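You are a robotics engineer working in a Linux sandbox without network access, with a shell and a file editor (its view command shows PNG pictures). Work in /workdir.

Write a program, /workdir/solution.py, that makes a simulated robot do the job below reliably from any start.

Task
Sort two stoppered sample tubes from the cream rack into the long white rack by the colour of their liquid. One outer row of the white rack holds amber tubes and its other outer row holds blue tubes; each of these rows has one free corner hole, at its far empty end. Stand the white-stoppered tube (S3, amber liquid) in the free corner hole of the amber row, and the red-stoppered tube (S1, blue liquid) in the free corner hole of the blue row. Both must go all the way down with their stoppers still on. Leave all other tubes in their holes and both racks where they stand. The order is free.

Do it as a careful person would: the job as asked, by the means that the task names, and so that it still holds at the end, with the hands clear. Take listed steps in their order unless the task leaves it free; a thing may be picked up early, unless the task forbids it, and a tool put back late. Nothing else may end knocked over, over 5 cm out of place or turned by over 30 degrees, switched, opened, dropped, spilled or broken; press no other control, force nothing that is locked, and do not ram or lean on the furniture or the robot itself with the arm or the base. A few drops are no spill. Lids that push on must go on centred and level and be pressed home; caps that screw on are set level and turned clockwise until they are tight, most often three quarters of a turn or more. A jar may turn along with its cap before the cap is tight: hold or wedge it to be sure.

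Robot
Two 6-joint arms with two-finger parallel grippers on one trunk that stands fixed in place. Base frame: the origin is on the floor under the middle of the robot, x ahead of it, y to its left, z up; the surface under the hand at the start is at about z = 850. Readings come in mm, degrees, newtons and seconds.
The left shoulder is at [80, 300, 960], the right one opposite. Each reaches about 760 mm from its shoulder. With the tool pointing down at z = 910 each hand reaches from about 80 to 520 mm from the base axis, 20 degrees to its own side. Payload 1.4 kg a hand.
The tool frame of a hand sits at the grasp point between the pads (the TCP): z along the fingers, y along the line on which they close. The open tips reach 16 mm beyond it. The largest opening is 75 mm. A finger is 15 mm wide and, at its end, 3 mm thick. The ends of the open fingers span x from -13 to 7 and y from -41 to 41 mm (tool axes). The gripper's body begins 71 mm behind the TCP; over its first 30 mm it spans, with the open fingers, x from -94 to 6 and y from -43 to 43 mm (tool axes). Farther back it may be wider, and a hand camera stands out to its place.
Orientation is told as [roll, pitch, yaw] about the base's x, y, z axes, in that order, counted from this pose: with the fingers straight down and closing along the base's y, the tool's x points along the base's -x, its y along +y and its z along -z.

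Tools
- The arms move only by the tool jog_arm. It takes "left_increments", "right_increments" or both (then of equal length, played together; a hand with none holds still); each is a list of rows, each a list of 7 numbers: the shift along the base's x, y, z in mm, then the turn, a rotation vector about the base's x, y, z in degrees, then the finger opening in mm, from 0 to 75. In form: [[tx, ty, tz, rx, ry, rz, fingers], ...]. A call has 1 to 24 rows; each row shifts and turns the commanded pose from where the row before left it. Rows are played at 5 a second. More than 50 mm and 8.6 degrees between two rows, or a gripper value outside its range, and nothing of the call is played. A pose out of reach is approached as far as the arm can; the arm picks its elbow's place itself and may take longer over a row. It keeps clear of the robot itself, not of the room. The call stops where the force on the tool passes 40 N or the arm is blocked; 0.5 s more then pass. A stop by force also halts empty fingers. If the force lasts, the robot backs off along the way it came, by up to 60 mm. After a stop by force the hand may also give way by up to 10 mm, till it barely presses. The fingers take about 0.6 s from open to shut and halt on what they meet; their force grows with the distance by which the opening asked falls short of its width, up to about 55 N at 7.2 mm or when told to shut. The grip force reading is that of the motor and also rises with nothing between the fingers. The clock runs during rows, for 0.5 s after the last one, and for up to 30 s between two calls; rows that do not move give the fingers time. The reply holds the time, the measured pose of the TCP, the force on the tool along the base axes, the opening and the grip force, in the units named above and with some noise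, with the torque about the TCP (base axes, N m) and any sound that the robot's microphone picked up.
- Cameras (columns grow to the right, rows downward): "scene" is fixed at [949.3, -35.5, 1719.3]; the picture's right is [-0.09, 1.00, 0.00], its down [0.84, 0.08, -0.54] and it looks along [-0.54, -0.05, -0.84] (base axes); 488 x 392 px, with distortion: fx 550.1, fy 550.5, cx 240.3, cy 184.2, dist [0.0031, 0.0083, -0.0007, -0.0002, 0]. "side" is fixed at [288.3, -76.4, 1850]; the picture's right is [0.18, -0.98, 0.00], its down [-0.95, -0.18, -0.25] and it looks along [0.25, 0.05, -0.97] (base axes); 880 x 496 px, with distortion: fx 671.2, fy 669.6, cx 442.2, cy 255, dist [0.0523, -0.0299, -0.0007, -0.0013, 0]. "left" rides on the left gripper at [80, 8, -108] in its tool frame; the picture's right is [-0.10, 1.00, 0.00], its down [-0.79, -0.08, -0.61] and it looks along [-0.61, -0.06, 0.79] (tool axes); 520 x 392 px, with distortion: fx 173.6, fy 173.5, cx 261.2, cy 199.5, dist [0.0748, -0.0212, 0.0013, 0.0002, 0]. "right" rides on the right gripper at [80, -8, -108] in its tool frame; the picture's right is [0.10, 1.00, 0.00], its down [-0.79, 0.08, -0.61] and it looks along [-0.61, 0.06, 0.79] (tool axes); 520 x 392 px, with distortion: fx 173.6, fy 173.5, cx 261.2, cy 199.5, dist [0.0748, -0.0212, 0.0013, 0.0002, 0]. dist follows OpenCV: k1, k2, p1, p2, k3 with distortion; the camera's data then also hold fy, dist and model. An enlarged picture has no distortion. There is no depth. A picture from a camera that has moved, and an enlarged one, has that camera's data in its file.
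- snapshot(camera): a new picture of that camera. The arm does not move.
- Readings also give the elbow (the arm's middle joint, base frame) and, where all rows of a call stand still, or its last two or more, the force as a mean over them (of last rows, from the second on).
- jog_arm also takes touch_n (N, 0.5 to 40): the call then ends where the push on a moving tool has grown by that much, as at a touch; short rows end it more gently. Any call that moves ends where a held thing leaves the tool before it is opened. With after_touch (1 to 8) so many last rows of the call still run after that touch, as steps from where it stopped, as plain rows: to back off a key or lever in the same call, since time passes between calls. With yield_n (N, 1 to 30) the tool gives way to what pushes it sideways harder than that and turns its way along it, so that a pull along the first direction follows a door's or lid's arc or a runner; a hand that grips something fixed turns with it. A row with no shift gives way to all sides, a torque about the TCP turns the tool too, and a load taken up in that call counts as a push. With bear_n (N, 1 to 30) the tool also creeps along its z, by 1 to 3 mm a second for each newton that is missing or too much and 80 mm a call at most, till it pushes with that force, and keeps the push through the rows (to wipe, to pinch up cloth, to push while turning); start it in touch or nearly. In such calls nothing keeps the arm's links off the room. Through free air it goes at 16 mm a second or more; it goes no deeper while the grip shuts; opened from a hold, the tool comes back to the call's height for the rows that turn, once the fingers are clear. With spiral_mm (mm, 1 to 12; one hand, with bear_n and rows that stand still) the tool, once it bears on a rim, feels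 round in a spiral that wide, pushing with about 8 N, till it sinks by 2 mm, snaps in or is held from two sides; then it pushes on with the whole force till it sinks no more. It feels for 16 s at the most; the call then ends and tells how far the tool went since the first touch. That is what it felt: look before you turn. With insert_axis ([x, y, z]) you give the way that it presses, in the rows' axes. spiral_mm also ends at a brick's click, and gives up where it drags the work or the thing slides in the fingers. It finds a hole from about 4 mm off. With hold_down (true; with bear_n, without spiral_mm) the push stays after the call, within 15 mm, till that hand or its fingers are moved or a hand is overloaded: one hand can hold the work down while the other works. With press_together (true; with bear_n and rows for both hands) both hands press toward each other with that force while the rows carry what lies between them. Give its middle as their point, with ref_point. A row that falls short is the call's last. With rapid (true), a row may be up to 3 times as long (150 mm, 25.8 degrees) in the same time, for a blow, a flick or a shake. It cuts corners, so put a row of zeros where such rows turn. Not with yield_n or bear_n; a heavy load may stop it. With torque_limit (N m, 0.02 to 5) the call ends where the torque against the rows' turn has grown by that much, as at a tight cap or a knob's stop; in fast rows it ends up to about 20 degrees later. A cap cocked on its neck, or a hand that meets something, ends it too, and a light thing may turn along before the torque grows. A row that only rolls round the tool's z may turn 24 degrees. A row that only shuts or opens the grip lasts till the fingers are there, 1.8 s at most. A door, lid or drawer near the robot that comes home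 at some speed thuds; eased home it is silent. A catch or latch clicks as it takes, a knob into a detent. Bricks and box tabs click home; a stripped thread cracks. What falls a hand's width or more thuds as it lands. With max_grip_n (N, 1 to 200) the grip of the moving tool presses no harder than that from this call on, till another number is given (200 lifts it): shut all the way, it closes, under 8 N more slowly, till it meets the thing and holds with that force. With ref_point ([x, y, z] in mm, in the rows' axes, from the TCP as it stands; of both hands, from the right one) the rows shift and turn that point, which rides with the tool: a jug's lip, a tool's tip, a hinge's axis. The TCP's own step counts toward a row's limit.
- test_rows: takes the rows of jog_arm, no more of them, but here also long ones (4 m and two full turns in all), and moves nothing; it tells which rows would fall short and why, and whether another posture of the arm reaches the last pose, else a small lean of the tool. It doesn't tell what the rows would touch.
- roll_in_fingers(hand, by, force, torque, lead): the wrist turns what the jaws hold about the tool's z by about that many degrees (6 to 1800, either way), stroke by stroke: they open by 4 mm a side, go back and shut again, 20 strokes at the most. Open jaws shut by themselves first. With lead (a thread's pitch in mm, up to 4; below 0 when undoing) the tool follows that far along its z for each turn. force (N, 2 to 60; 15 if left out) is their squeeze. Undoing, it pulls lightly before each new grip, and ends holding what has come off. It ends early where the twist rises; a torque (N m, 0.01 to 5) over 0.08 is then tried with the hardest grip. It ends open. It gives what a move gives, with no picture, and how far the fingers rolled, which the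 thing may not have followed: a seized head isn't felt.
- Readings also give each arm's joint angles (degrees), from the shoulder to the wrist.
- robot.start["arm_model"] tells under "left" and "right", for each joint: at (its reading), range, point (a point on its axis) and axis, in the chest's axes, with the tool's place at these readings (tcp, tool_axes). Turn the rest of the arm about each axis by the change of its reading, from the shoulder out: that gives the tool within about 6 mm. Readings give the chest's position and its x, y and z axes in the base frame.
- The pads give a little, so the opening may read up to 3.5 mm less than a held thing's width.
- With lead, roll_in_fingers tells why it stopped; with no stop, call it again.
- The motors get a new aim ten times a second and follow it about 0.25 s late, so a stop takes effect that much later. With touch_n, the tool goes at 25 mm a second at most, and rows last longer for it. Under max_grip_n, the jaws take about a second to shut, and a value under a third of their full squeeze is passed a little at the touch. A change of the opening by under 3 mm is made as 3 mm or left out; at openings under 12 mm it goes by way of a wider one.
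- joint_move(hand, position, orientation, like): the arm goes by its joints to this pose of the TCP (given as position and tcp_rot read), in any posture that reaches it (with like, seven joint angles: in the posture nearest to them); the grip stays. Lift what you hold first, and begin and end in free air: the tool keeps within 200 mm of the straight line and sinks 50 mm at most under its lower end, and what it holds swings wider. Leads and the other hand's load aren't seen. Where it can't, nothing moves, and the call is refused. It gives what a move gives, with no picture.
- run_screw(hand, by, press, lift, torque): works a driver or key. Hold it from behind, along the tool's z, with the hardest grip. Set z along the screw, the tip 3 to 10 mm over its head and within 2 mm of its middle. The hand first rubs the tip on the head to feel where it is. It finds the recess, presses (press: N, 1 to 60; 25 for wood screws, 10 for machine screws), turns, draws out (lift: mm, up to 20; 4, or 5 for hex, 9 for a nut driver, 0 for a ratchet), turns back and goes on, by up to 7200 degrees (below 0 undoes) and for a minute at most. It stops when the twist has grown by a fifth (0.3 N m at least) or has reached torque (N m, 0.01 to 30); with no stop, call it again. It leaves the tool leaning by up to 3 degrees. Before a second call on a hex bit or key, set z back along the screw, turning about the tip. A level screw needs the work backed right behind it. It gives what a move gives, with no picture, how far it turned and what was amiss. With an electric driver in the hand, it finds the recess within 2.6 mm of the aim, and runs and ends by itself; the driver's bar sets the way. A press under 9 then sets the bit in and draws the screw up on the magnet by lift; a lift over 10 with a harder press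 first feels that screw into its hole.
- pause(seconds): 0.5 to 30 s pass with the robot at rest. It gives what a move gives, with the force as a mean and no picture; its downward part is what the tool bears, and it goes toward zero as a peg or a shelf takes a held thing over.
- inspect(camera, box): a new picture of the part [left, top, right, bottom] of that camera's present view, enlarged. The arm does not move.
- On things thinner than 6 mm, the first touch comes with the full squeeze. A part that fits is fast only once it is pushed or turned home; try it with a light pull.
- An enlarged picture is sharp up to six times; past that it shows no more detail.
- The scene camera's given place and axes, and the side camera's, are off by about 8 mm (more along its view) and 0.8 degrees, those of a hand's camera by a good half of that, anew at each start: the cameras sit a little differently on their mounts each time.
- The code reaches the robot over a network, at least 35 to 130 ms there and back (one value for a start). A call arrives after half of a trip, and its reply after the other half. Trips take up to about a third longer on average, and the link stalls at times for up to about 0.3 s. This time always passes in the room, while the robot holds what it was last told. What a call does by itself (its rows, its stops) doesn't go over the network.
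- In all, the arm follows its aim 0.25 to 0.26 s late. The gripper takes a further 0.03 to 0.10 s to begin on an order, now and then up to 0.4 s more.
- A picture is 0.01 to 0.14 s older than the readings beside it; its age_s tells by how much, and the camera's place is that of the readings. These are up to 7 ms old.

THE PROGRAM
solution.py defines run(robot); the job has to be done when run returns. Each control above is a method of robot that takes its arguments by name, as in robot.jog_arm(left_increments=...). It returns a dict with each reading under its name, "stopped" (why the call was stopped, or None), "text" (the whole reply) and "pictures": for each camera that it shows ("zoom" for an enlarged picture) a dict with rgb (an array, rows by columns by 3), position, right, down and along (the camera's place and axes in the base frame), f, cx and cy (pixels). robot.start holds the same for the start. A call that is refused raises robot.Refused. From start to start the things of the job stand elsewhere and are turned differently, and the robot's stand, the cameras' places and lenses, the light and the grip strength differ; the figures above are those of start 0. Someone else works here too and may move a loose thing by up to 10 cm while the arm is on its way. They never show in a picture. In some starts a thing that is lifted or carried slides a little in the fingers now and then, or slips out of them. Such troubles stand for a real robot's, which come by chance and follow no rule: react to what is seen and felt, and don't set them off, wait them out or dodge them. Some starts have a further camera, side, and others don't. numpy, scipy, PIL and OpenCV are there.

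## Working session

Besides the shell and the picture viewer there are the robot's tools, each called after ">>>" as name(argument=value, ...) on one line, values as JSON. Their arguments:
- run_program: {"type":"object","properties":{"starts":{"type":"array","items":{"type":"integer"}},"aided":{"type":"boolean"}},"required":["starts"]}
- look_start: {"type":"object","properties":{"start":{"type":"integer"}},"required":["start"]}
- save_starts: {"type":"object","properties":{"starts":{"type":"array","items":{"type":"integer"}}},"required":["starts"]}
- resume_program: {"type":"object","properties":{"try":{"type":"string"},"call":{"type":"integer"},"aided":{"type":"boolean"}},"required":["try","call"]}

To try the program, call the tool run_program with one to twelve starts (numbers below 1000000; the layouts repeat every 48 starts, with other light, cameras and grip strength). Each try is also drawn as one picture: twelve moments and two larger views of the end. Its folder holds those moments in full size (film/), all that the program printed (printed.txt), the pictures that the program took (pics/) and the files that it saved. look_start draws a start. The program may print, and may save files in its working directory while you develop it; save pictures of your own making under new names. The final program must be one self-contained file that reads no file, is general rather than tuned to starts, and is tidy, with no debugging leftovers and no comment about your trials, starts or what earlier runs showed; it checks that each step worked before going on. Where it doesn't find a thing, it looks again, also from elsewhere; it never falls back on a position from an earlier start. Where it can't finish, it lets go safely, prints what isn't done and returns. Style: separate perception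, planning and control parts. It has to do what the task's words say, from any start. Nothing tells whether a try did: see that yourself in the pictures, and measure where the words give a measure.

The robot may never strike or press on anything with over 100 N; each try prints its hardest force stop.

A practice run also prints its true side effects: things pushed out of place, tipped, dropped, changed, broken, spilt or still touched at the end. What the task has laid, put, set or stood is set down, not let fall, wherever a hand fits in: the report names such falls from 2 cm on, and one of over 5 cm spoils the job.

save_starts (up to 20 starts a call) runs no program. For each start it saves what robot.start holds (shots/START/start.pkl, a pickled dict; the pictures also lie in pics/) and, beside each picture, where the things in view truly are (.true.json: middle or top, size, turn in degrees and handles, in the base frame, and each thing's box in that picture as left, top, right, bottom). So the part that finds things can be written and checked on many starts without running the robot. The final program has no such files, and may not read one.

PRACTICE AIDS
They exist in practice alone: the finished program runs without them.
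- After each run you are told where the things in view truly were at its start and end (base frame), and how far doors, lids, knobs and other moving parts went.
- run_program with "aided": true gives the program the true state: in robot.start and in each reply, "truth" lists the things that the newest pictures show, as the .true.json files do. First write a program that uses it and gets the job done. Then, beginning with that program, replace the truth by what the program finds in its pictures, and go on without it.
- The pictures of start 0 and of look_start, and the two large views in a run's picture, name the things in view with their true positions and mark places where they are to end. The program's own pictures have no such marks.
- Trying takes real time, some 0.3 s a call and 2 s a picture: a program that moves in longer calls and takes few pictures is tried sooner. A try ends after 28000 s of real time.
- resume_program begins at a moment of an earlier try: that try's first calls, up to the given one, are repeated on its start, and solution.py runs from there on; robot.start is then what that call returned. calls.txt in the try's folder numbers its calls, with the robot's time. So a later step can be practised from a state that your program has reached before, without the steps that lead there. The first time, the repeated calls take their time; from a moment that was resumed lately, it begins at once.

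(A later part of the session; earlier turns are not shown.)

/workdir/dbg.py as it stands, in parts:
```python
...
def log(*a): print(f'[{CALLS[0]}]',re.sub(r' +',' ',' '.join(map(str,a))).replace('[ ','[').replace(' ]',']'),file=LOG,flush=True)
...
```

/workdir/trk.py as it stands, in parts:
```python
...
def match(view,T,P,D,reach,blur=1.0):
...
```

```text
truly, at the end (base frame, mm): sample tube middle [785.0, -106.0, 937.0], turned -127.0 degrees; white rack back row hole 15 top [784.0, -106.0, 887.0], turned -90.0 degrees; sample tube middle [719.0, 106.0, 937.0], turned -113.0 degrees; white rack front row hole 1 top [718.0, 106.0, 887.0], turned -90.0 degrees; controller power switch middle [637.0, -544.0, 913.0], turned to -9.0 degrees (shut -9.0, open 9.0); vortex mixer speed dial middle [578.0, 648.0, 883.0], turned to 0.0 degrees (shut 0.0, open 140.0); vortex mixer mode dial middle [578.0, 703.0, 883.0], turned to 50.0 degrees (shut 0.0, open 100.0); controller test button middle [635.0, -609.0, 909.0], slid to -0.0 (shut 0.0, open 2.0); vortex mixer cup middle [677.0, 675.0, 951.0], slid to -0.0 (shut 0.0, open 3.0); vortex mixer middle [665.0, 675.0, 893.0], turned -90.0 degrees; controller reset button middle [633.0, -654.0, 909.0], slid to -0.0 (shut 0.0, open 2.0); glass test tube middle [720.0, -106.0, 937.0], turned -90.0 degrees; colorimeter filter dial middle [614.0, 834.0, 921.0], turned to 0.0 degrees (shut 0.0, open 110.0); glass test tube middle [720.0, -91.0, 937.0], turned -90.0 degrees; glass test tube middle [720.0, -76.0, 937.0], turned -90.0 degrees; glass test tube middle [600.0, 280.0, 905.0], turned -90.0 degrees
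truly, parts that move: controller power switch turns from -9 (shut) to 9 (open) degrees: -9 at the start, -9 to -9 on the way, -9 at the end; vortex mixer speed dial turns from 0 (shut) to 140 (open) degrees: 0 at the start, 0 to 0 on the way, 0 at the end; controller test button slides from 0 (shut) to 2 (open) mm: -0 at the start, -0 to -0 on the way, -0 at the end; vortex mixer mode dial turns from 0 (shut) to 100 (open) degrees: 50 at the start, 50 to 50 on the way, 50 at the end; vortex mixer cup slides from 0 (shut) to 3 (open) mm: -0 at the start, -0 to -0 on the way, -0 at the end; colorimeter filter dial turns from 0 (shut) to 110 (open) degrees: 0 at the start, 0 to 0 on the way, 0 at the end; controller reset button slides from 0 (shut) to 2 (open) mm: -0 at the start, -0 to -0 on the way, -0 at the end
S1 (blue, red stopper) is in its hole
S3 (amber, white stopper) is in its hole

start 5027: the program ran to its end; ended at 413 s after 401 calls; force stops 0; side effects: none; picture: runs/057_start5027/film.png
truly, at the start (base frame, mm): sample tube middle [567.0, 104.0, 905.0], turned -90.0 degrees; white rack back row hole 15 top [777.0, -256.0, 887.0], turned -90.0 degrees; sample tube middle [567.0, 156.0, 905.0], turned -90.0 degrees; white rack front row hole 1 top [711.0, -44.0, 887.0], turned -90.0 degrees; tube stopper middle [567.0, 156.0, 957.0], turned -90.0 degrees; glass test tube middle [592.0, 129.0, 905.0], turned -90.0 degrees; tube stopper middle [567.0, 104.0, 957.0], turned -90.0 degrees; vortex mixer speed dial middle [578.0, 498.0, 883.0], turned to 0.0 degrees (shut 0.0, open 140.0); cream tube rack middle [580.0, 90.0, 881.0], turned -90.0 degrees; glass test tube middle [592.0, 78.0, 905.0], turned -90.0 degrees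; vortex mixer mode dial middle [578.0, 553.0, 883.0], turned to 50.0 degrees (shut 0.0, open 100.0); blank tube middle [567.0, 26.0, 905.0], turned -90.0 degrees; glass test tube middle [713.0, -256.0, 937.0], turned -90.0 degrees; glass test tube middle [713.0, -241.0, 937.0], turned -90.0 degrees; glass test tube middle [713.0, -226.0, 937.0], turned -90.0 degrees; glass test tube middle [713.0, -211.0, 937.0], turned -90.0 degrees
truly, at the end (base frame, mm): sample tube middle [777.0, -256.0, 937.0], turned -134.0 degrees; white rack back row hole 15 top [777.0, -256.0, 887.0], turned -90.0 degrees; sample tube middle [712.0, -44.0, 937.0], turned -88.0 degrees; white rack front row hole 1 top [711.0, -44.0, 887.0], turned -90.0 degrees; vortex mixer mode dial middle [578.0, 553.0, 883.0], turned to 50.0 degrees (shut 0.0, open 100.0); vortex mixer speed dial middle [578.0, 498.0, 883.0], turned to 0.0 degrees (shut 0.0, open 140.0); colorimeter power switch middle [579.0, 680.0, 881.0], turned to -9.0 degrees (shut -9.0, open 9.0); glass test tube middle [713.0, -256.0, 937.0], turned -90.0 degrees; vortex mixer cup middle [677.0, 525.0, 951.0], slid to -0.0 (shut 0.0, open 3.0); glass test tube middle [713.0, -241.0, 937.0], turned -90.0 degrees; glass test tube middle [713.0, -226.0, 937.0], turned -90.0 degrees; glass test tube middle [713.0, -211.0, 937.0], turned -90.0 degrees; tube stopper middle [778.0, -255.0, 989.0], turned -134.0 degrees; vortex mixer middle [665.0, 525.0, 893.0], turned -90.0 degrees; glass test tube middle [713.0, -195.0, 937.0], turned -90.0 degrees; glass test tube middle [712.0, -180.0, 937.0], turned -90.0 degrees
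truly, parts that move: vortex mixer speed dial turns from 0 (shut) to 140 (open) degrees: 0 at the start, 0 to 0 on the way, 0 at the end; vortex mixer mode dial turns from 0 (shut) to 100 (open) degrees: 50 at the start, 50 to 50 on the way, 50 at the end; vortex mixer cup slides from 0 (shut) to 3 (open) mm: -0 at the start, -0 to -0 on the way, -0 at the end; colorimeter power switch turns from -9 (shut) to 9 (open) degrees: -9 at the start, -9 to -9 on the way, -9 at the end; colorimeter filter dial turns from 0 (shut) to 110 (open) degrees: 0 at the start, 0 to 0 on the way, 0 at the end
S1 (blue, red stopper) is in its hole
S3 (amber, white stopper) is in its hole

start 6001: the program ran to its end; ended at 369 s after 373 calls; force stops 0; side effects: none; picture: runs/057_start6001/film.png
truly, at the start (base frame, mm): sample tube middle [559.0, 204.0, 905.0], turned -90.0 degrees; white rack back row hole 15 top [769.0, -156.0, 887.0], turned -90.0 degrees; sample tube middle [559.0, 256.0, 905.0], turned -90.0 degrees; white rack front row hole 1 top [703.0, 56.0, 887.0], turned -90.0 degrees; tube stopper middle [559.0, 256.0, 957.0], turned -90.0 degrees; glass test tube middle [584.0, 229.0, 905.0], turned -90.0 degrees; tube stopper middle [559.0, 204.0, 957.0], turned -90.0 degrees; cream tube rack middle [572.0, 190.0, 881.0], turned -90.0 degrees; glass test tube middle [584.0, 178.0, 905.0], turned -90.0 degrees; blank tube middle [559.0, 126.0, 905.0], turned -90.0 degrees; glass test tube middle [705.0, -156.0, 937.0], turned -90.0 degrees; glass test tube middle [705.0, -141.0, 937.0], turned -90.0 degrees; vortex mixer speed dial middle [578.0, 598.0, 883.0], turned to 0.0 degrees (shut 0.0, open 140.0); glass test tube middle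 [705.0, -126.0, 937.0], turned -90.0 degrees; glass test tube middle [705.0, -111.0, 937.0], turned -90.0 degrees; glass test tube middle [704.0, -95.0, 937.0], turned -90.0 degrees
truly, at the end (base frame, mm): sample tube middle [768.0, -156.0, 937.0], turned -123.0 degrees; white rack back row hole 15 top [769.0, -156.0, 887.0], turned -90.0 degrees; sample tube middle [703.0, 56.0, 937.0], turned -84.0 degrees; white rack front row hole 1 top [703.0, 56.0, 887.0], turned -90.0 degrees; vortex mixer speed dial middle [578.0, 598.0, 883.0], turned to 0.0 degrees (shut 0.0, open 140.0); vortex mixer mode dial middle [578.0, 653.0, 883.0], turned to 50.0 degrees (shut 0.0, open 100.0); controller power switch middle [637.0, -594.0, 913.0], turned to -9.0 degrees (shut -9.0, open 9.0); vortex mixer cup middle [677.0, 625.0, 951.0], slid to -0.0 (shut 0.0, open 3.0); glass test tube middle [705.0, -156.0, 937.0], turned -90.0 degrees; glass test tube middle [705.0, -141.0, 937.0], turned -90.0 degrees; vortex mixer middle [665.0, 625.0, 893.0], turned -90.0 degrees; glass test tube middle [705.0, -126.0, 937.0], turned -90.0 degrees; tube stopper middle [767.0, -156.0, 989.0], turned -123.0 degrees; colorimeter filter dial middle [614.0, 784.0, 921.0], turned to 0.0 degrees (shut 0.0, open 110.0); glass test tube middle [705.0, -111.0, 937.0], turned -90.0 degrees; controller test button middle [635.0, -659.0, 909.0], slid to -0.0 (shut 0.0, open 2.0)
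truly, parts that move: vortex mixer speed dial turns from 0 (shut) to 140 (open) degrees: 0 at the start, 0 to 0 on the way, 0 at the end; vortex mixer mode dial turns from 0 (shut) to 100 (open) degrees: 50 at the start, 50 to 50 on the way, 50 at the end; vortex mixer cup slides from 0 (shut) to 3 (open) mm: -0 at the start, -0 to -0 on the way, -0 at the end; colorimeter filter dial turns from 0 (shut) to 110 (open) degrees: 0 at the start, 0 to 0 on the way, 0 at the end; controller power switch turns from -9 (shut) to 9 (open) degrees: -9 at the start, -9 to -9 on the way, -9 at the end; colorimeter power switch turns from -9 (shut) to 9 (open) degrees: -9 at the start, -9 to -9 on the way, -9 at the end; controller test button slides from 0 (shut) to 2 (open) mm: -0 at the start, -0 to -0 on the way, -0 at the end
S1 (blue, red stopper) is in its hole
S3 (amber, white stopper) is in its hole

start 7047: the program ran to its end; ended at 349 s after 340 calls; force stops 0; side effects: none; picture: runs/057_start7047/film.png
truly, at the start (base frame, mm): sample tube middle [539.0, 204.0, 905.0], turned -90.0 degrees; white rack back row hole 15 top [749.0, -156.0, 887.0], turned -90.0 degrees; sample tube middle [539.0, 256.0, 905.0], turned -90.0 degrees; white rack front row hole 1 top [683.0, 56.0, 887.0], turned -90.0 degrees; tube stopper middle [539.0, 256.0, 957.0], turned -90.0 degrees; glass test tube middle [564.0, 229.0, 905.0], turned -90.0 degrees; tube stopper middle [539.0, 204.0, 957.0], turned -90.0 degrees; cream tube rack middle [552.0, 190.0, 881.0], turned -90.0 degrees; glass test tube middle [564.0, 178.0, 905.0], turned -90.0 degrees; blank tube middle [539.0, 126.0, 905.0], turned -90.0 degrees; glass test tube middle [685.0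, -156.0, 937.0], turned -90.0 degrees; glass test tube middle [685.0, -141.0, 937.0], turned -90.0 degrees; glass test tube middle [685.0, -126.0, 937.0], turned -90.0 degrees; glass test tube middle [685.0, -111.0, 937.0], turned -90.0 degrees; glass test tube middle [684.0, -95.0, 937.0], turned -90.0 degrees; glass test tube middle [684.0, -80.0, 937.0], turned -90.0 degrees
truly, at the end (base frame, mm): sample tube middle [749.0, -156.0, 937.0], turned -100.0 degrees; white rack back row hole 15 top [749.0, -156.0, 887.0], turned -90.0 degrees; sample tube middle [684.0, 56.0, 937.0], turned -86.0 degrees; white rack front row hole 1 top [683.0, 56.0, 887.0], turned -90.0 degrees; vortex mixer speed dial middle [628.0, 598.0, 883.0], turned to 0.0 degrees (shut 0.0, open 140.0); glass test tube middle [685.0, -156.0, 937.0], turned -90.0 degrees; vortex mixer mode dial middle [628.0, 653.0, 883.0], turned to 50.0 degrees (shut 0.0, open 100.0); glass test tube middle [685.0, -141.0, 937.0], turned -90.0 degrees; controller power switch middle [687.0, -594.0, 913.0], turned to -9.0 degrees (shut -9.0, open 9.0); tube stopper middle [750.0, -156.0, 989.0], turned -100.0 degrees; glass test tube middle [685.0, -126.0, 937.0], turned -90.0 degrees; glass test tube middle [685.0, -111.0, 937.0], turned -90.0 degrees; glass test tube middle [685.0, -95.0, 937.0], turned -90.0 degrees; vortex mixer cup middle [727.0, 625.0, 951.0], slid to -0.0 (shut 0.0, open 3.0); glass test tube middle [684.0, -80.0, 937.0], turned -90.0 degrees; colorimeter power switch middle [629.0, 780.0, 881.0], turned to -9.0 degrees (shut -9.0, open 9.0)
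truly, parts that move: vortex mixer speed dial turns from 0 (shut) to 140 (open) degrees: 0 at the start, 0 to 0 on the way, 0 at the end; vortex mixer mode dial turns from 0 (shut) to 100 (open) degrees: 50 at the start, 50 to 50 on the way, 50 at the end; vortex mixer cup slides from 0 (shut) to 3 (open) mm: -0 at the start, -0 to -0 on the way, -0 at the end; controller power switch turns from -9 (shut) to 9 (open) degrees: -9 at the start, -9 to -9 on the way, -9 at the end; colorimeter power switch turns from -9 (shut) to 9 (open) degrees: -9 at the start, -9 to -9 on the way, -9 at the end
S1 (blue, red stopper) is in its hole
S3 (amber, white stopper) is in its hole

start 8006: the program ran to its end; ended at 335 s after 324 calls; force stops 0; side effects: none; picture: runs/057_start8006/film.png
truly, at the start (base frame, mm): sample tube middle [437.0, 161.0, 905.0], turned -90.0 degrees; white rack back row hole 15 top [647.0, -199.0, 887.0], turned -90.0 degrees; sample tube middle [437.0, 213.0, 905.0], turned -90.0 degrees; white rack front row hole 1 top [581.0, 13.0, 887.0], turned -90.0 degrees; tube stopper middle [437.0, 213.0, 957.0], turned -90.0 degrees; glass test tube middle [462.0, 186.0, 905.0], turned -90.0 degrees; tube stopper middle [437.0, 161.0, 957.0], turned -90.0 degrees; cream tube rack middle [450.0, 147.0, 881.0], turned -90.0 degrees; glass test tube middle [462.0, 135.0, 905.0], turned -90.0 degrees; glass test tube middle [583.0, -199.0, 937.0], turned -90.0 degrees; glass test tube middle [583.0, -184.0, 937.0], turned -90.0 degrees; blank tube middle [437.0, 83.0, 905.0], turned -90.0 degrees; glass test tube middle [583.0, -169.0, 937.0], turned -90.0 degrees; glass test tube middle [583.0, -154.0, 937.0], turned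 -90.0 degrees; glass test tube middle [582.0, -138.0, 937.0], turned -90.0 degrees; glass test tube middle [582.0, -123.0, 937.0], turned -90.0 degrees
truly, at the end (base frame, mm): sample tube middle [647.0, -199.0, 937.0], turned -125.0 degrees; white rack back row hole 15 top [647.0, -199.0, 887.0], turned -90.0 degrees; sample tube middle [582.0, 14.0, 937.0], turned -128.0 degrees; white rack front row hole 1 top [581.0, 13.0, 887.0], turned -90.0 degrees; glass test tube middle [583.0, -199.0, 937.0], turned -90.0 degrees; tube stopper middle [649.0, -198.0, 989.0], turned -125.0 degrees; glass test tube middle [583.0, -184.0, 937.0], turned -90.0 degrees; glass test tube middle [583.0, -169.0, 937.0], turned -90.0 degrees; glass test tube middle [583.0, -154.0, 937.0], turned -90.0 degrees; glass test tube middle [582.0, -138.0, 937.0], turned -90.0 degrees; vortex mixer mode dial middle [578.0, 553.0, 883.0], turned to 50.0 degrees (shut 0.0, open 100.0); vortex mixer speed dial middle [578.0, 498.0, 883.0], turned to 0.0 degrees (shut 0.0, open 140.0); glass test tube middle [582.0, -123.0, 937.0], turned -90.0 degrees; colorimeter filter dial middle [614.0, 684.0, 921.0], turned to 0.0 degrees (shut 0.0, open 110.0); glass test tube middle [582.0, -108.0, 937.0], turned -90.0 degrees; vortex mixer cup middle [677.0, 525.0, 951.0], slid to -0.0 (shut 0.0, open 3.0)
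truly, parts that move: vortex mixer mode dial turns from 0 (shut) to 100 (open) degrees: 50 at the start, 50 to 50 on the way, 50 at the end; vortex mixer speed dial turns from 0 (shut) to 140 (open) degrees: 0 at the start, 0 to 0 on the way, 0 at the end; colorimeter filter dial turns from 0 (shut) to 110 (open) degrees: 0 at the start, 0 to 0 on the way, 0 at the end; vortex mixer cup slides from 0 (shut) to 3 (open) mm: -0 at the start, -0 to -0 on the way, -0 at the end; colorimeter power switch turns from -9 (shut) to 9 (open) degrees: -9 at the start, -9 to -9 on the way, -9 at the end
S1 (blue, red stopper) is in its hole
S3 (amber, white stopper) is in its hole

start 90002: the program ran to its end; ended at 329 s after 336 calls; force stops 0; side effects: none; picture: runs/057_start90002/film.png
truly, at the start (base frame, mm): sample tube middle [437.0, 247.0, 905.0], turned -90.0 degrees; white rack back row hole 15 top [647.0, -114.0, 887.0], turned -90.0 degrees; sample tube middle [437.0, 299.0, 905.0], turned -90.0 degrees; white rack front row hole 1 top [581.0, 98.0, 887.0], turned -90.0 degrees; tube stopper middle [437.0, 299.0, 957.0], turned -90.0 degrees; tube stopper middle [437.0, 247.0, 957.0], turned -90.0 degrees; cream tube rack middle [450.0, 233.0, 881.0], turned -90.0 degrees; glass test tube middle [462.0, 272.0, 905.0], turned -90.0 degrees; glass test tube middle [462.0, 221.0, 905.0], turned -90.0 degrees; blank tube middle [437.0, 169.0, 905.0], turned -90.0 degrees; glass test tube middle [583.0, -114.0, 937.0], turned -90.0 degrees; glass test tube middle [583.0, -99.0, 937.0], turned -90.0 degrees; glass test tube middle [583.0, -84.0, 937.0], turned -90.0 degrees; glass test tube middle [583.0, -69.0, 937.0], turned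 -90.0 degrees; glass test tube middle [582.0, -53.0, 937.0], turned -90.0 degrees; glass test tube middle [582.0, -38.0, 937.0], turned -90.0 degrees
truly, at the end (base frame, mm): sample tube middle [646.0, -114.0, 937.0], turned -126.0 degrees; white rack back row hole 15 top [647.0, -114.0, 887.0], turned -90.0 degrees; sample tube middle [582.0, 98.0, 937.0], turned -95.0 degrees; white rack front row hole 1 top [581.0, 98.0, 887.0], turned -90.0 degrees; tube stopper middle [645.0, -113.0, 989.0], turned -126.0 degrees; glass test tube middle [583.0, -114.0, 937.0], turned -90.0 degrees; controller power switch middle [637.0, -594.0, 913.0], turned to -9.0 degrees (shut -9.0, open 9.0); glass test tube middle [583.0, -99.0, 937.0], turned -90.0 degrees; glass test tube middle [583.0, -84.0, 937.0], turned -90.0 degrees; vortex mixer middle [665.0, 625.0, 893.0], turned -90.0 degrees; glass test tube middle [583.0, -69.0, 937.0], turned -90.0 degrees; glass test tube middle [461.0, 273.0, 905.0], turned -90.0 degrees; glass test tube middle [582.0, -53.0, 937.0], turned -90.0 degrees; controller test button middle [635.0, -659.0, 909.0], slid to -0.0 (shut 0.0, open 2.0); glass test tube middle [582.0, -38.0, 937.0], turned -90.0 degrees; glass test tube middle [582.0, -23.0, 937.0], turned -90.0 degrees
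truly, parts that move: vortex mixer speed dial turns from 0 (shut) to 140 (open) degrees: 0 at the start, 0 to 0 on the way, 0 at the end; vortex mixer cup slides from 0 (shut) to 3 (open) mm: -0 at the start, -0 to -0 on the way, -0 at the end; controller power switch turns from -9 (shut) to 9 (open) degrees: -9 at the start, -9 to -9 on the way, -9 at the end; controller test button slides from 0 (shut) to 2 (open) mm: -0 at the start, -0 to -0 on the way, -0 at the end; vortex mixer mode dial turns from 0 (shut) to 100 (open) degrees: 50 at the start, 50 to 50 on the way, 50 at the end
S1 (blue, red stopper) is in its hole
S3 (amber, white stopper) is in its hole

start 100043: the program ran to its end; ended at 360 s after 351 calls; force stops 0; side effects: none; picture: runs/057_start100043/film.png
truly, at the start (base frame, mm): sample tube middle [437.0, 215.0, 905.0], turned -90.0 degrees; white rack back row hole 15 top [647.0, -146.0, 887.0], turned -90.0 degrees; sample tube middle [437.0, 267.0, 905.0], turned -90.0 degrees; white rack front row hole 1 top [581.0, 66.0, 887.0], turned -90.0 degrees; tube stopper middle [437.0, 267.0, 957.0], turned -90.0 degrees; glass test tube middle [462.0, 240.0, 905.0], turned -90.0 degrees; tube stopper middle [437.0, 215.0, 957.0], turned -90.0 degrees; cream tube rack middle [450.0, 201.0, 881.0], turned -90.0 degrees; glass test tube middle [462.0, 189.0, 905.0], turned -90.0 degrees; blank tube middle [437.0, 137.0, 905.0], turned -90.0 degrees; glass test tube middle [583.0, -146.0, 937.0], turned -90.0 degrees; glass test tube middle [583.0, -131.0, 937.0], turned -90.0 degrees; glass test tube middle [583.0, -116.0, 937.0], turned -90.0 degrees; glass test tube middle [583.0, -101.0, 937.0], turned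 -90.0 degrees; glass test tube middle [582.0, -85.0, 937.0], turned -90.0 degrees; glass test tube middle [582.0, -70.0, 937.0], turned -90.0 degrees
truly, at the end (base frame, mm): sample tube middle [646.0, -147.0, 937.0], turned -102.0 degrees; white rack back row hole 15 top [647.0, -146.0, 887.0], turned -90.0 degrees; sample tube middle [582.0, 67.0, 937.0], turned -83.0 degrees; white rack front row hole 1 top [581.0, 66.0, 887.0], turned -90.0 degrees; vortex mixer speed dial middle [578.0, 548.0, 883.0], turned to 0.0 degrees (shut 0.0, open 140.0); vortex mixer mode dial middle [578.0, 603.0, 883.0], turned to 50.0 degrees (shut 0.0, open 100.0); tube stopper middle [646.0, -147.0, 989.0], turned -102.0 degrees; glass test tube middle [583.0, -146.0, 937.0], turned -90.0 degrees; glass test tube middle [583.0, -131.0, 937.0], turned -90.0 degrees; glass test tube middle [583.0, -116.0, 937.0], turned -90.0 degrees; glass test tube middle [583.0, -101.0, 937.0], turned -90.0 degrees; vortex mixer middle [665.0, 575.0, 893.0], turned -90.0 degrees; glass test tube middle [582.0, -85.0, 937.0], turned -90.0 degrees; glass test tube middle [582.0, -70.0, 937.0], turned -90.0 degrees; controller power switch middle [637.0, -644.0, 913.0], turned to -9.0 degrees (shut -9.0, open 9.0); glass test tube middle [582.0, -55.0, 937.0], turned -90.0 degrees
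truly, parts that move: vortex mixer speed dial turns from 0 (shut) to 140 (open) degrees: 0 at the start, 0 to 0 on the way, 0 at the end; vortex mixer mode dial turns from 0 (shut) to 100 (open) degrees: 50 at the start, 50 to 50 on the way, 50 at the end; vortex mixer cup slides from 0 (shut) to 3 (open) mm: -0 at the start, -0 to -0 on the way, -0 at the end; colorimeter power switch turns from -9 (shut) to 9 (open) degrees: -9 at the start, -9 to -9 on the way, -9 at the end; colorimeter filter dial turns from 0 (shut) to 110 (open) degrees: 0 at the start, 0 to 0 on the way, 0 at the end; controller power switch turns from -9 (shut) to 9 (open) degrees: -9 at the start, -9 to -9 on the way, -9 at the end
S1 (blue, red stopper) is in its hole
S3 (amber, white stopper) is in its hole

start 555555: the program ran to its end; ended at 366 s after 369 calls; force stops 0; side effects: none; picture: runs/057_start555555/film.png
truly, at the start (base frame, mm): sample tube middle [533.0, 204.0, 905.0], turned -90.0 degrees; white rack back row hole 15 top [743.0, -156.0, 887.0], turned -90.0 degrees; sample tube middle [533.0, 256.0, 905.0], turned -90.0 degrees; white rack front row hole 1 top [677.0, 56.0, 887.0], turned -90.0 degrees; tube stopper middle [533.0, 256.0, 957.0], turned -90.0 degrees; glass test tube middle [558.0, 229.0, 905.0], turned -90.0 degrees; tube stopper middle [533.0, 204.0, 957.0], turned -90.0 degrees; cream tube rack middle [546.0, 190.0, 881.0], turned -90.0 degrees; glass test tube middle [558.0, 178.0, 905.0], turned -90.0 degrees; blank tube middle [533.0, 126.0, 905.0], turned -90.0 degrees; glass test tube middle [679.0, -156.0, 937.0], turned -90.0 degrees; glass test tube middle [679.0, -141.0, 937.0], turned -90.0 degrees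; glass test tube middle [679.0, -126.0, 937.0], turned -90.0 degrees; glass test tube middle [679.0, -111.0, 937.0], turned -90.0 degrees; vortex mixer speed dial middle [578.0, 598.0, 883.0], turned to 0.0 degrees (shut 0.0, open 140.0); glass test tube middle [678.0, -95.0, 937.0], turned -90.0 degrees
truly, at the end (base frame, mm): sample tube middle [743.0, -156.0, 937.0], turned -129.0 degrees; white rack back row hole 15 top [743.0, -156.0, 887.0], turned -90.0 degrees; sample tube middle [677.0, 56.0, 937.0], turned -97.0 degrees; white rack front row hole 1 top [677.0, 56.0, 887.0], turned -90.0 degrees; vortex mixer speed dial middle [578.0, 598.0, 883.0], turned to 0.0 degrees (shut 0.0, open 140.0); vortex mixer mode dial middle [578.0, 653.0, 883.0], turned to 50.0 degrees (shut 0.0, open 100.0); glass test tube middle [679.0, -156.0, 937.0], turned -90.0 degrees; controller power switch middle [637.0, -594.0, 913.0], turned to -9.0 degrees (shut -9.0, open 9.0); vortex mixer cup middle [677.0, 625.0, 951.0], slid to -0.0 (shut 0.0, open 3.0); glass test tube middle [679.0, -141.0, 937.0], turned -90.0 degrees; glass test tube middle [679.0, -126.0, 937.0], turned -90.0 degrees; tube stopper middle [745.0, -155.0, 989.0], turned -129.0 degrees; vortex mixer middle [665.0, 625.0, 893.0], turned -90.0 degrees; glass test tube middle [679.0, -111.0, 937.0], turned -90.0 degrees; colorimeter filter dial middle [614.0, 784.0, 921.0], turned to 0.0 degrees (shut 0.0, open 110.0); colorimeter power switch middle [579.0, 780.0, 881.0], turned to -9.0 degrees (shut -9.0, open 9.0)
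truly, parts that move: vortex mixer speed dial turns from 0 (shut) to 140 (open) degrees: 0 at the start, 0 to 0 on the way, 0 at the end; vortex mixer mode dial turns from 0 (shut) to 100 (open) degrees: 50 at the start, 50 to 50 on the way, 50 at the end; vortex mixer cup slides from 0 (shut) to 3 (open) mm: -0 at the start, -0 to -0 on the way, -0 at the end; controller power switch turns from -9 (shut) to 9 (open) degrees: -9 at the start, -9 to -9 on the way, -9 at the end; colorimeter filter dial turns from 0 (shut) to 110 (open) degrees: 0 at the start, 0 to 0 on the way, 0 at the end; colorimeter power switch turns from -9 (shut) to 9 (open) degrees: -9 at the start, -9 to -9 on the way, -9 at the end
S1 (blue, red stopper) is in its hole
S3 (amber, white stopper) is in its hole

start 777790: the program ran to its end; ended at 351 s after 329 calls; force stops 0; side effects: none; picture: runs/057_start777790/film.png
truly, at the start (base frame, mm): sample tube middle [437.0, 268.0, 905.0], turned -90.0 degrees; white rack back row hole 15 top [647.0, -92.0, 887.0], turned -90.0 degrees; sample tube middle [437.0, 320.0, 905.0], turned -90.0 degrees; white rack front row hole 1 top [581.0, 120.0, 887.0], turned -90.0 degrees; tube stopper middle [437.0, 320.0, 957.0], turned -90.0 degrees; cream tube rack middle [450.0, 254.0, 881.0], turned -90.0 degrees; tube stopper middle [437.0, 268.0, 957.0], turned -90.0 degrees; glass test tube middle [462.0, 293.0, 905.0], turned -90.0 degrees; glass test tube middle [462.0, 242.0, 905.0], turned -90.0 degrees; blank tube middle [437.0, 190.0, 905.0], turned -90.0 degrees; glass test tube middle [583.0, -92.0, 937.0], turned -90.0 degrees; glass test tube middle [583.0, -77.0, 937.0], turned -90.0 degrees;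 glass test tube middle [583.0, -62.0, 937.0], turned -90.0 degrees; glass test tube middle [583.0, -47.0, 937.0], turned -90.0 degrees; glass test tube middle [582.0, -31.0, 937.0], turned -90.0 degrees; glass test tube middle [582.0, -16.0, 937.0], turned -90.0 degrees
truly, at the end (base frame, mm): sample tube middle [646.0, -92.0, 937.0], turned -121.0 degrees; white rack back row hole 15 top [647.0, -92.0, 887.0], turned -90.0 degrees; sample tube middle [582.0, 120.0, 937.0], turned -107.0 degrees; white rack front row hole 1 top [581.0, 120.0, 887.0], turned -90.0 degrees; vortex mixer speed dial middle [578.0, 598.0, 883.0], turned to 0.0 degrees (shut 0.0, open 140.0); vortex mixer mode dial middle [578.0, 653.0, 883.0], turned to 50.0 degrees (shut 0.0, open 100.0); vortex mixer cup middle [677.0, 625.0, 951.0], slid to -0.0 (shut 0.0, open 3.0); glass test tube middle [462.0, 294.0, 905.0], turned -90.0 degrees; controller power switch middle [637.0, -594.0, 913.0], turned to -9.0 degrees (shut -9.0, open 9.0); tube stopper middle [645.0, -93.0, 989.0], turned -121.0 degrees; vortex mixer middle [665.0, 625.0, 893.0], turned -90.0 degrees; glass test tube middle [583.0, -92.0, 937.0], turned -90.0 degrees; glass test tube middle [583.0, -77.0, 937.0], turned -90.0 degrees; colorimeter filter dial middle [614.0, 784.0, 921.0], turned to 0.0 degrees (shut 0.0, open 110.0); colorimeter power switch middle [579.0, 780.0, 881.0], turned to -9.0 degrees (shut -9.0, open 9.0); glass test tube middle [583.0, -62.0, 937.0], turned -90.0 degrees
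truly, parts that move: vortex mixer speed dial turns from 0 (shut) to 140 (open) degrees: 0 at the start, 0 to 0 on the way, 0 at the end; vortex mixer mode dial turns from 0 (shut) to 100 (open) degrees: 50 at the start, 50 to 50 on the way, 50 at the end; vortex mixer cup slides from 0 (shut) to 3 (open) mm: -0 at the start, -0 to -0 on the way, -0 at the end; controller power switch turns from -9 (shut) to 9 (open) degrees: -9 at the start, -9 to -9 on the way, -9 at the end; colorimeter filter dial turns from 0 (shut) to 110 (open) degrees: 0 at the start, 0 to 0 on the way, 0 at the end; colorimeter power switch turns from -9 (shut) to 9 (open) degrees: -9 at the start, -9 to -9 on the way, -9 at the end
S1 (blue, red stopper) is in its hole
S3 (amber, white stopper) is in its hole
```

```bash
cd /workdir; cp -r src src_057; grep -h -E "TROUBLE|SLOW|STOPPED|TEXT" runs/057_*/log.txt | grep -v "should be" | cut -c1-160 | head; for f in runs/057_*/log.txt; do echo -n "${f:14:6} "; awk '/GRIP/{g++} /<< pick/{printf "| g%d ",g; g=0} />> swing/{printf "S "} /\] M /{m++; match($0,/sq [0-9.]+/); sq=substr($0,RSTART+3,RLENGTH-3); match($0,/ z [-0-9.]+/); z=substr($0,RSTART+3,RLENGTH-3); if($3>1 && z<0) l++} /<< let_go/{printf "m%d lifts%d sq%s z%s ",m,l,sq,z; m=0;l=0} /^\[[0-9]+\] real/{print $3}' $f; done; python t31.py 057 | sed -n '/^x 0 /,/^y 1.0/p'
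cat > t32.py <<'EOF'
import re,glob,sys,numpy as np
for b in sys.argv[1:]:
  for f in sorted(glob.glob(f'runs/{b}_*/log.txt')):
    last=None
    for l in open(f):
        if '<< pick' in l or 'swing' in l: last=None; sw='>> swing' in l
        m=re.match(r'\[(\d+)\] (?:[MC] .* in |held \S+ )\[(.*?)\]',l)
        if m:
            v=np.array([float(x) for x in m[2].split()])
            if last is not None and abs(v[2]-last[2])>2.0: print(f[5:18],m[1],l.split()[1],last,v)
            last=v
EOF
python t32.py 051 052 053 054 055 057
```

```text
100043 | g5 m22 lifts0 sq5.8 z-58.6 | g4 m22 lifts0 sq5.1 z-48.4 726
1013/l | g1 S m20 lifts0 sq7.5 z-54.4 | g1 S m31 lifts4 sq6.3 z-27.2 1032
2043/l | g1 S m17 lifts0 sq7.4 z-50.0 | g7 S m10 lifts0 sq9.2 z-21.2 825
3013/l | g1 S S m21 lifts0 sq8.5 z-53.7 | g6 S m13 lifts0 sq5.7 z-35.4 904
4015/l | g3 m21 lifts0 sq5.0 z-56.4 | g1 S m18 lifts0 sq7.3 z-45.3 760
5027/l | g4 m19 lifts0 sq7.6 z-55.0 | g6 m28 lifts1 sq5.6 z-46.0 811
555555 | g3 m10 lifts0 sq6.9 z-20.5 | g4 m26 lifts0 sq6.9 z-50.2 740
6001/l | g6 m22 lifts0 sq5.9 z-54.2 | g1 m19 lifts0 sq7.7 z-44.0 750
7047/l | g3 m10 lifts1 sq5.8 z-12.5 | g5 m26 lifts1 sq5.0 z-47.6 719
777790 | g3 m20 lifts0 sq8.2 z-51.6 | g7 m20 lifts0 sq7.4 z-48.3 664
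8006/l | g1 m20 lifts0 sq8.4 z-51.8 | g3 m20 lifts0 sq7.4 z-46.4 688
90002/ | g3 m22 lifts0 sq7.9 z-53.3 | g4 m21 lifts0 sq7.4 z-45.2 679
x 0 0.25 116 next mean 0.05 sd 0.46  rms 0.46 p(>1) 0.02
x 0.25 0.45 83 next mean 0.16 sd 0.48  rms 0.50 p(>1) 0.02
x 0.45 0.7 66 next mean 0.10 sd 0.58  rms 0.58 p(>1) 0.08
x 0.7 1.0 38 next mean -0.01 sd 0.46  rms 0.46 p(>1) 0.03
x 1.0 3 21 next mean 0.18 sd 0.69  rms 0.72 p(>1) 0.19
y 0 0.25 130 next mean 0.00 sd 0.41  rms 0.41 p(>1) 0.04
y 0.25 0.45 88 next mean -0.04 sd 0.47  rms 0.47 p(>1) 0.02
y 0.45 0.7 47 next mean -0.07 sd 0.58  rms 0.59 p(>1) 0.06
y 0.7 1.0 40 next mean -0.20 sd 0.47  rms 0.51 p(>1) 0.05
y 1.0 3 19 next mean -0.08 sd 0.58  rms 0.58 p(>1) 0.00
051_start31/l 252 held [-8.9 -8.9 83.1] [-8.8 -9.2 86.7]
051_start5/lo 500 held [-15.1 -10.9  86.9] [-15.  -10.8  84.6]
053_start27/l 128 held [-14.4   1.6  82.1] [-15.4   2.   74.2]
053_start27/l 255 M [-15.2   1.6  71.2] [-15.3   1.8  74. ]
053_start27/l 398 held [-12.2 -12.1  81.8] [-12.2 -13.1  78.4]
053_start31/l 218 held [ -7.7 -10.2  83.6] [ -9.4 -10.6  86.7]
053_start37/l 115 held [-10.3   0.6  82.1] [-10.5   0.6  85.3]
053_start5/lo 66 held [-11.3  -4.3  84.2] [-13.1  -5.5  87.3]
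053_start5/lo 156 M [-15.3  -6.6  84.6] [-14.8  -6.3  88. ]
053_start5/lo 432 held [-8.9 -5.9 89.8] [-6.1 -3.6 91.9]
053_start5/lo 488 held [-6.9 -4.5 91.2] [-3.2 -1.8 86.7]
054_start15/l 60 held [-10.5   3.3  84.5] [-10.3   3.   89.8]
054_start19/l 755 held [-10.3   1.3  87.7] [-12.3   1.7  91.7]
054_start20/l 68 held [-10.7   2.8  83.9] [-11.8   4.2  89.6]
054_start5/lo 64 held [-10.8  -4.6  85. ] [-12.3  -5.3  91.2]
055_start19/l 71 held [-10.3   1.3  82.9] [-10.4   1.1  89.5]
055_start20/l 60 held [-10.6   3.1  83.9] [-11.6   3.   88.6]
055_start24/l 206 held [-8.1 -7.5 82.7] [-10.   -8.8  87.1]
057_start1000 73 held [-9.7  1.3 84.7] [-9.4  0.7 89.1]
057_start2043 275 held [-8.7 -8.8 82.9] [-9.3 -8.3 88.8]
```

```bash
cd /workdir; for s in 7047 555555; do awk '/>> place/{p++} p==1' runs/057_start$s/log.txt | grep -v "  tube" | sed '/<< place/q' | cut -c1-200; done
```

```text
[60] >> place
[63] l white [0.47, 0.93] tip [-272.1 103.7 89.3] lean [34.6 -12.3] lead [2.7 -2.1 -3.9] w 11.5 spare 19 place [708.7 -53.7 838.7] tilt [-3.9 -3.1 0.]
[66] held 71.9 [-10.3 0.8 86.1] z 1104 11.5 6.2
[69] r white [0.73, 1.0] grip pt [-173.1 -131.2 220.1] pitch 57.1 lead [1.5 1.8 -5.1] w 75.1 spare 19 place [717. -51.6 843.7] tilt [-0.3 -1. 0.]
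[69] placing left 7 p72 a8 now 72 spare 33 rel 11
[69] >> align
[71] l white [1.01] tip [-99.6 20.6 77.2] lean [10.7 -1.7] lead [1.9 -3.2 -5.] w 11.5 spare 21 
[73] held 72.4 [-9.5 0.8 86.3] z 1098 11.5 6.3
[75] l white [1.01] tip [-9. 1.6 43.] lean [1.5 -0.3] lead [2.7 1.8 -5.8] w 11.5 spare 11 
[77] l white [1.01] tip [2.5 -1.7 47.4] lean [-1.4 0.7] lead [-0.4 2.2 8.4] w 11.5 spare 15 
[79] l white [1.01] tip [1.6 -0.5 18.1] lean [0.1 -0.3] lead [0.1 1.9 7.7] w 11.5 spare 21 
[79] << align None
[79] placing left 14 p72 a16 now 72 spare 23 rel 10
[86] M -6.0 g dz -5.3 z 12.7 off [0.5 -0.6] g [1.2 -0.8] tip [0.4 -0.6] aim [0 0] in [-9.5 0.9 86.2] sp 23 sq 6.0 [79. 89.] [99 90]
[90] M -5.6 g dz -12.2 z 0.2 off [0.7 1.2] g [1.4 0.7] tip [0.7 1.3] aim [0 0] in [-9.7 1. 86.2] sp 28 sq 5.8 [75. 91.] [93 88]
[90] << hover None
[94] M -2.6 g dz -6.3 z -6.2 off [1. -0.6] g [1.3 -0.8] tip [0.8 -0.7] aim [0. 0.] in [-9.6 0.9 86.1] sp 31 sq 6.1 [86. 92.] [95 89]
[98] M -2.2 g dz -0.3 z -5.9 off [1.1 -0.8] g [1.1 -0.8] tip [0.9 -0.8] aim [0. 0.] in [-9.5 0.9 86.2] sp 33 sq 6.2 [86. 92.] [95 89]
[102] M -2.2 - dz -0.7 z -6.3 off [1.5 -0.9] g [1.1 -0.7] tip [1. -0.8] aim [0. 0.] in [-9.1 0.8 86.5] sp 34 sq 6.2 [85. 91.] [94 89]
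[106] M -2.2 - dz 0.0 z -5.9 off [1.7 -1.7] g [1.1 -1.4] tip [0.7 -1.5] aim [0. 0.] in [-9.3 0.9 86.1] sp 34 sq 6.6 [86. 91.] [95 89]
[110] M 9.6 - dz -0.8 z -7.2 off [0.3 0.1] g [0.5 0.] tip [-0.7 0.4] aim [0.5 -0.5] in [-9.2 0.8 86.3] sp 32 sq 5.8 [86. 93.] [93 89]
[114] M -2.1 g dz 0.6 z -6.6 off [0.2 0.1] g [0.4 0.1] tip [-0.7 0.5] aim [0.5 -0.5] in [-9.6 0.9 86.1] sp 32 sq 5.3 [86. 94.] [96 89]
[118] M -2.2 - dz -1.3 z -7.8 off [0.2 0.1] g [0.4 0.] tip [-0.8 0.4] aim [0.5 -0.5] in [-9.6 0.9 86.1] sp 33 sq 5.8 [88. 94.] [96 89]
[118] << descend True
[122] M -5.0 g dz -4.9 z -12.5 off [0.2 0.1] g [0.4 0.] tip [-0.7 0.3] aim [0.5 -0.5] in [-9.5 0.9 86.1] sp 35 sq 5.8 [86. 95.] [93 90]
[122] << descend True
[122] << descend True
[124] standing (array([0.1, -0.1, 0.7]), array([0.9, -0.2]))
[124] << let_go None
[125] << place None
[59] >> place
[62] l white [0.57, 0.78] tip [-231.8 97.7 73.3] lean [32.4 -12.6] lead [1.7 -1.9 -6.7] w 12.2 spare 23 place [691.9 -68.1 856.] tilt [-2.5 2.8 0.]
[65] held 70.9 [-9.4 1.1 85.9] z 1107 12.2 6.7
[68] r white [0.64, 0.79] grip pt [-186.7 -152.3 223.7] pitch 59.4 lead [0.4 1.6 -5.3] w 74.9 spare 50 place [701.9 -44.3 871.] tilt [0.7 8.1 0.]
[68] placing left 6 p71 a8 now 71 spare 49 rel 11
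[68] >> align
[70] l white [0.79] tip [-78.6 10.5 60.] lean [12.3 -2.] lead [1.8 -3. -4.7] w 12.2 spare 19 
[72] held 70.9 [-9.3 1. 85.9] z 1108 12.2 5.8
[74] l white [0.82] tip [-4.8 -6.7 43.3] lean [0.8 -0.1] lead [3. 2.2 -9.8] w 12.2 spare 28 
[76] l white [0.82] tip [3.6 -0.7 37.9] lean [-0.5 0.2] lead [-0.8 1.8 6.6] w 12.2 spare 33 
[78] l white [0.85] tip [0.1 -0.2 24.8] lean [-0.3 0.1] lead [-1.2 1.5 7.9] w 12.2 spare 41 
[78] << align None
[78] placing left 9 p71 a16 now 71 spare 43 rel 11
[85] M -6.0 g dz -3.7 z 21.1 off [-0.7 -0.4] g [-0.4 -0.1] tip [-0.8 -0.4] aim [0 0] in [-9.2 1.1 85.8] sp 42 sq 6.0 [81. 86.] [85 64]
[89] M -6.0 g dz -8.2 z 12.9 off [-0.7 0.9] g [-0.8 0.7] tip [-0.7 0.9] aim [0 0] in [-9.3 1.1 85.9] sp 47 sq 6.6 [77. 87.] [85 63]
[93] M -5.7 g dz -6.5 z 7.0 off [0.3 -0.3] g [1.4 -0.7] tip [0.3 -0.3] aim [0 0] in [-9.6 1. 85.6] sp 48 sq 6.3 [73. 82.] [77 64]
[97] M -3.3 g dz -4.5 z 1.5 off [0.6 0.5] g [1.1 -0.] tip [0.5 0.5] aim [0 0] in [-9.6 1.1 85.7] sp 50 sq 6.8 [77. 87.] [82 63]
[97] << hover None
[101] M -3.2 g dz -5.6 z -4.2 off [0.4 0.1] g [0.5 -0.1] tip [0.2 0.2] aim [0. 0.] in [-9.5 1.1 85.7] sp 54 sq 6.3 [75. 84.] [80 62]
[105] M -2.2 g dz -3.7 z -7.3 off [0.4 0.4] g [0.4 0.3] tip [0.1 0.5] aim [0. 0.] in [-9.6 1.2 85.7] sp 56 sq 6.0 [79. 87.] [81 67]
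[109] M -2.1 g dz -1.2 z -8.2 off [-0.6 -0.3] g [-0.4 -0.5] tip [-1.1 -0.1] aim [0. 0.] in [-9.3 1.1 85.8] sp 56 sq 6.5 [78. 83.] [79 67]
[109] << descend True
[113] M -6.0 g dz -5.8 z -13.1 off [0.4 0.4] g [0.3 0.2] tip [-0.2 0.6] aim [0. 0.] in [-9.6 1.1 85.6] sp 59 sq 6.4 [81. 86.] [79 68]
[117] M -4.9 g dz -2.2 z -15.7 off [0.8 -0.3] g [0.6 -0.3] tip [0.2 -0.1] aim [0. 0.] in [-9.5 1.1 85.6] sp 61 sq 6.3 [78. 84.] [76 67]
[121] M -4.1 g dz -4.7 z -20.5 off [0. 0.1] g [-0.2 0.1] tip [-0.5 0.3] aim [0. 0.] in [-9.8 1.2 85.6] sp 63 sq 6.9 [75. 84.] [80 68]
[121] << descend True
[121] << descend True
[123] standing (array([-0. , 0.1, 0.7]), array([-0.5, 0.]))
[123] << let_go None
[124] << place None
```

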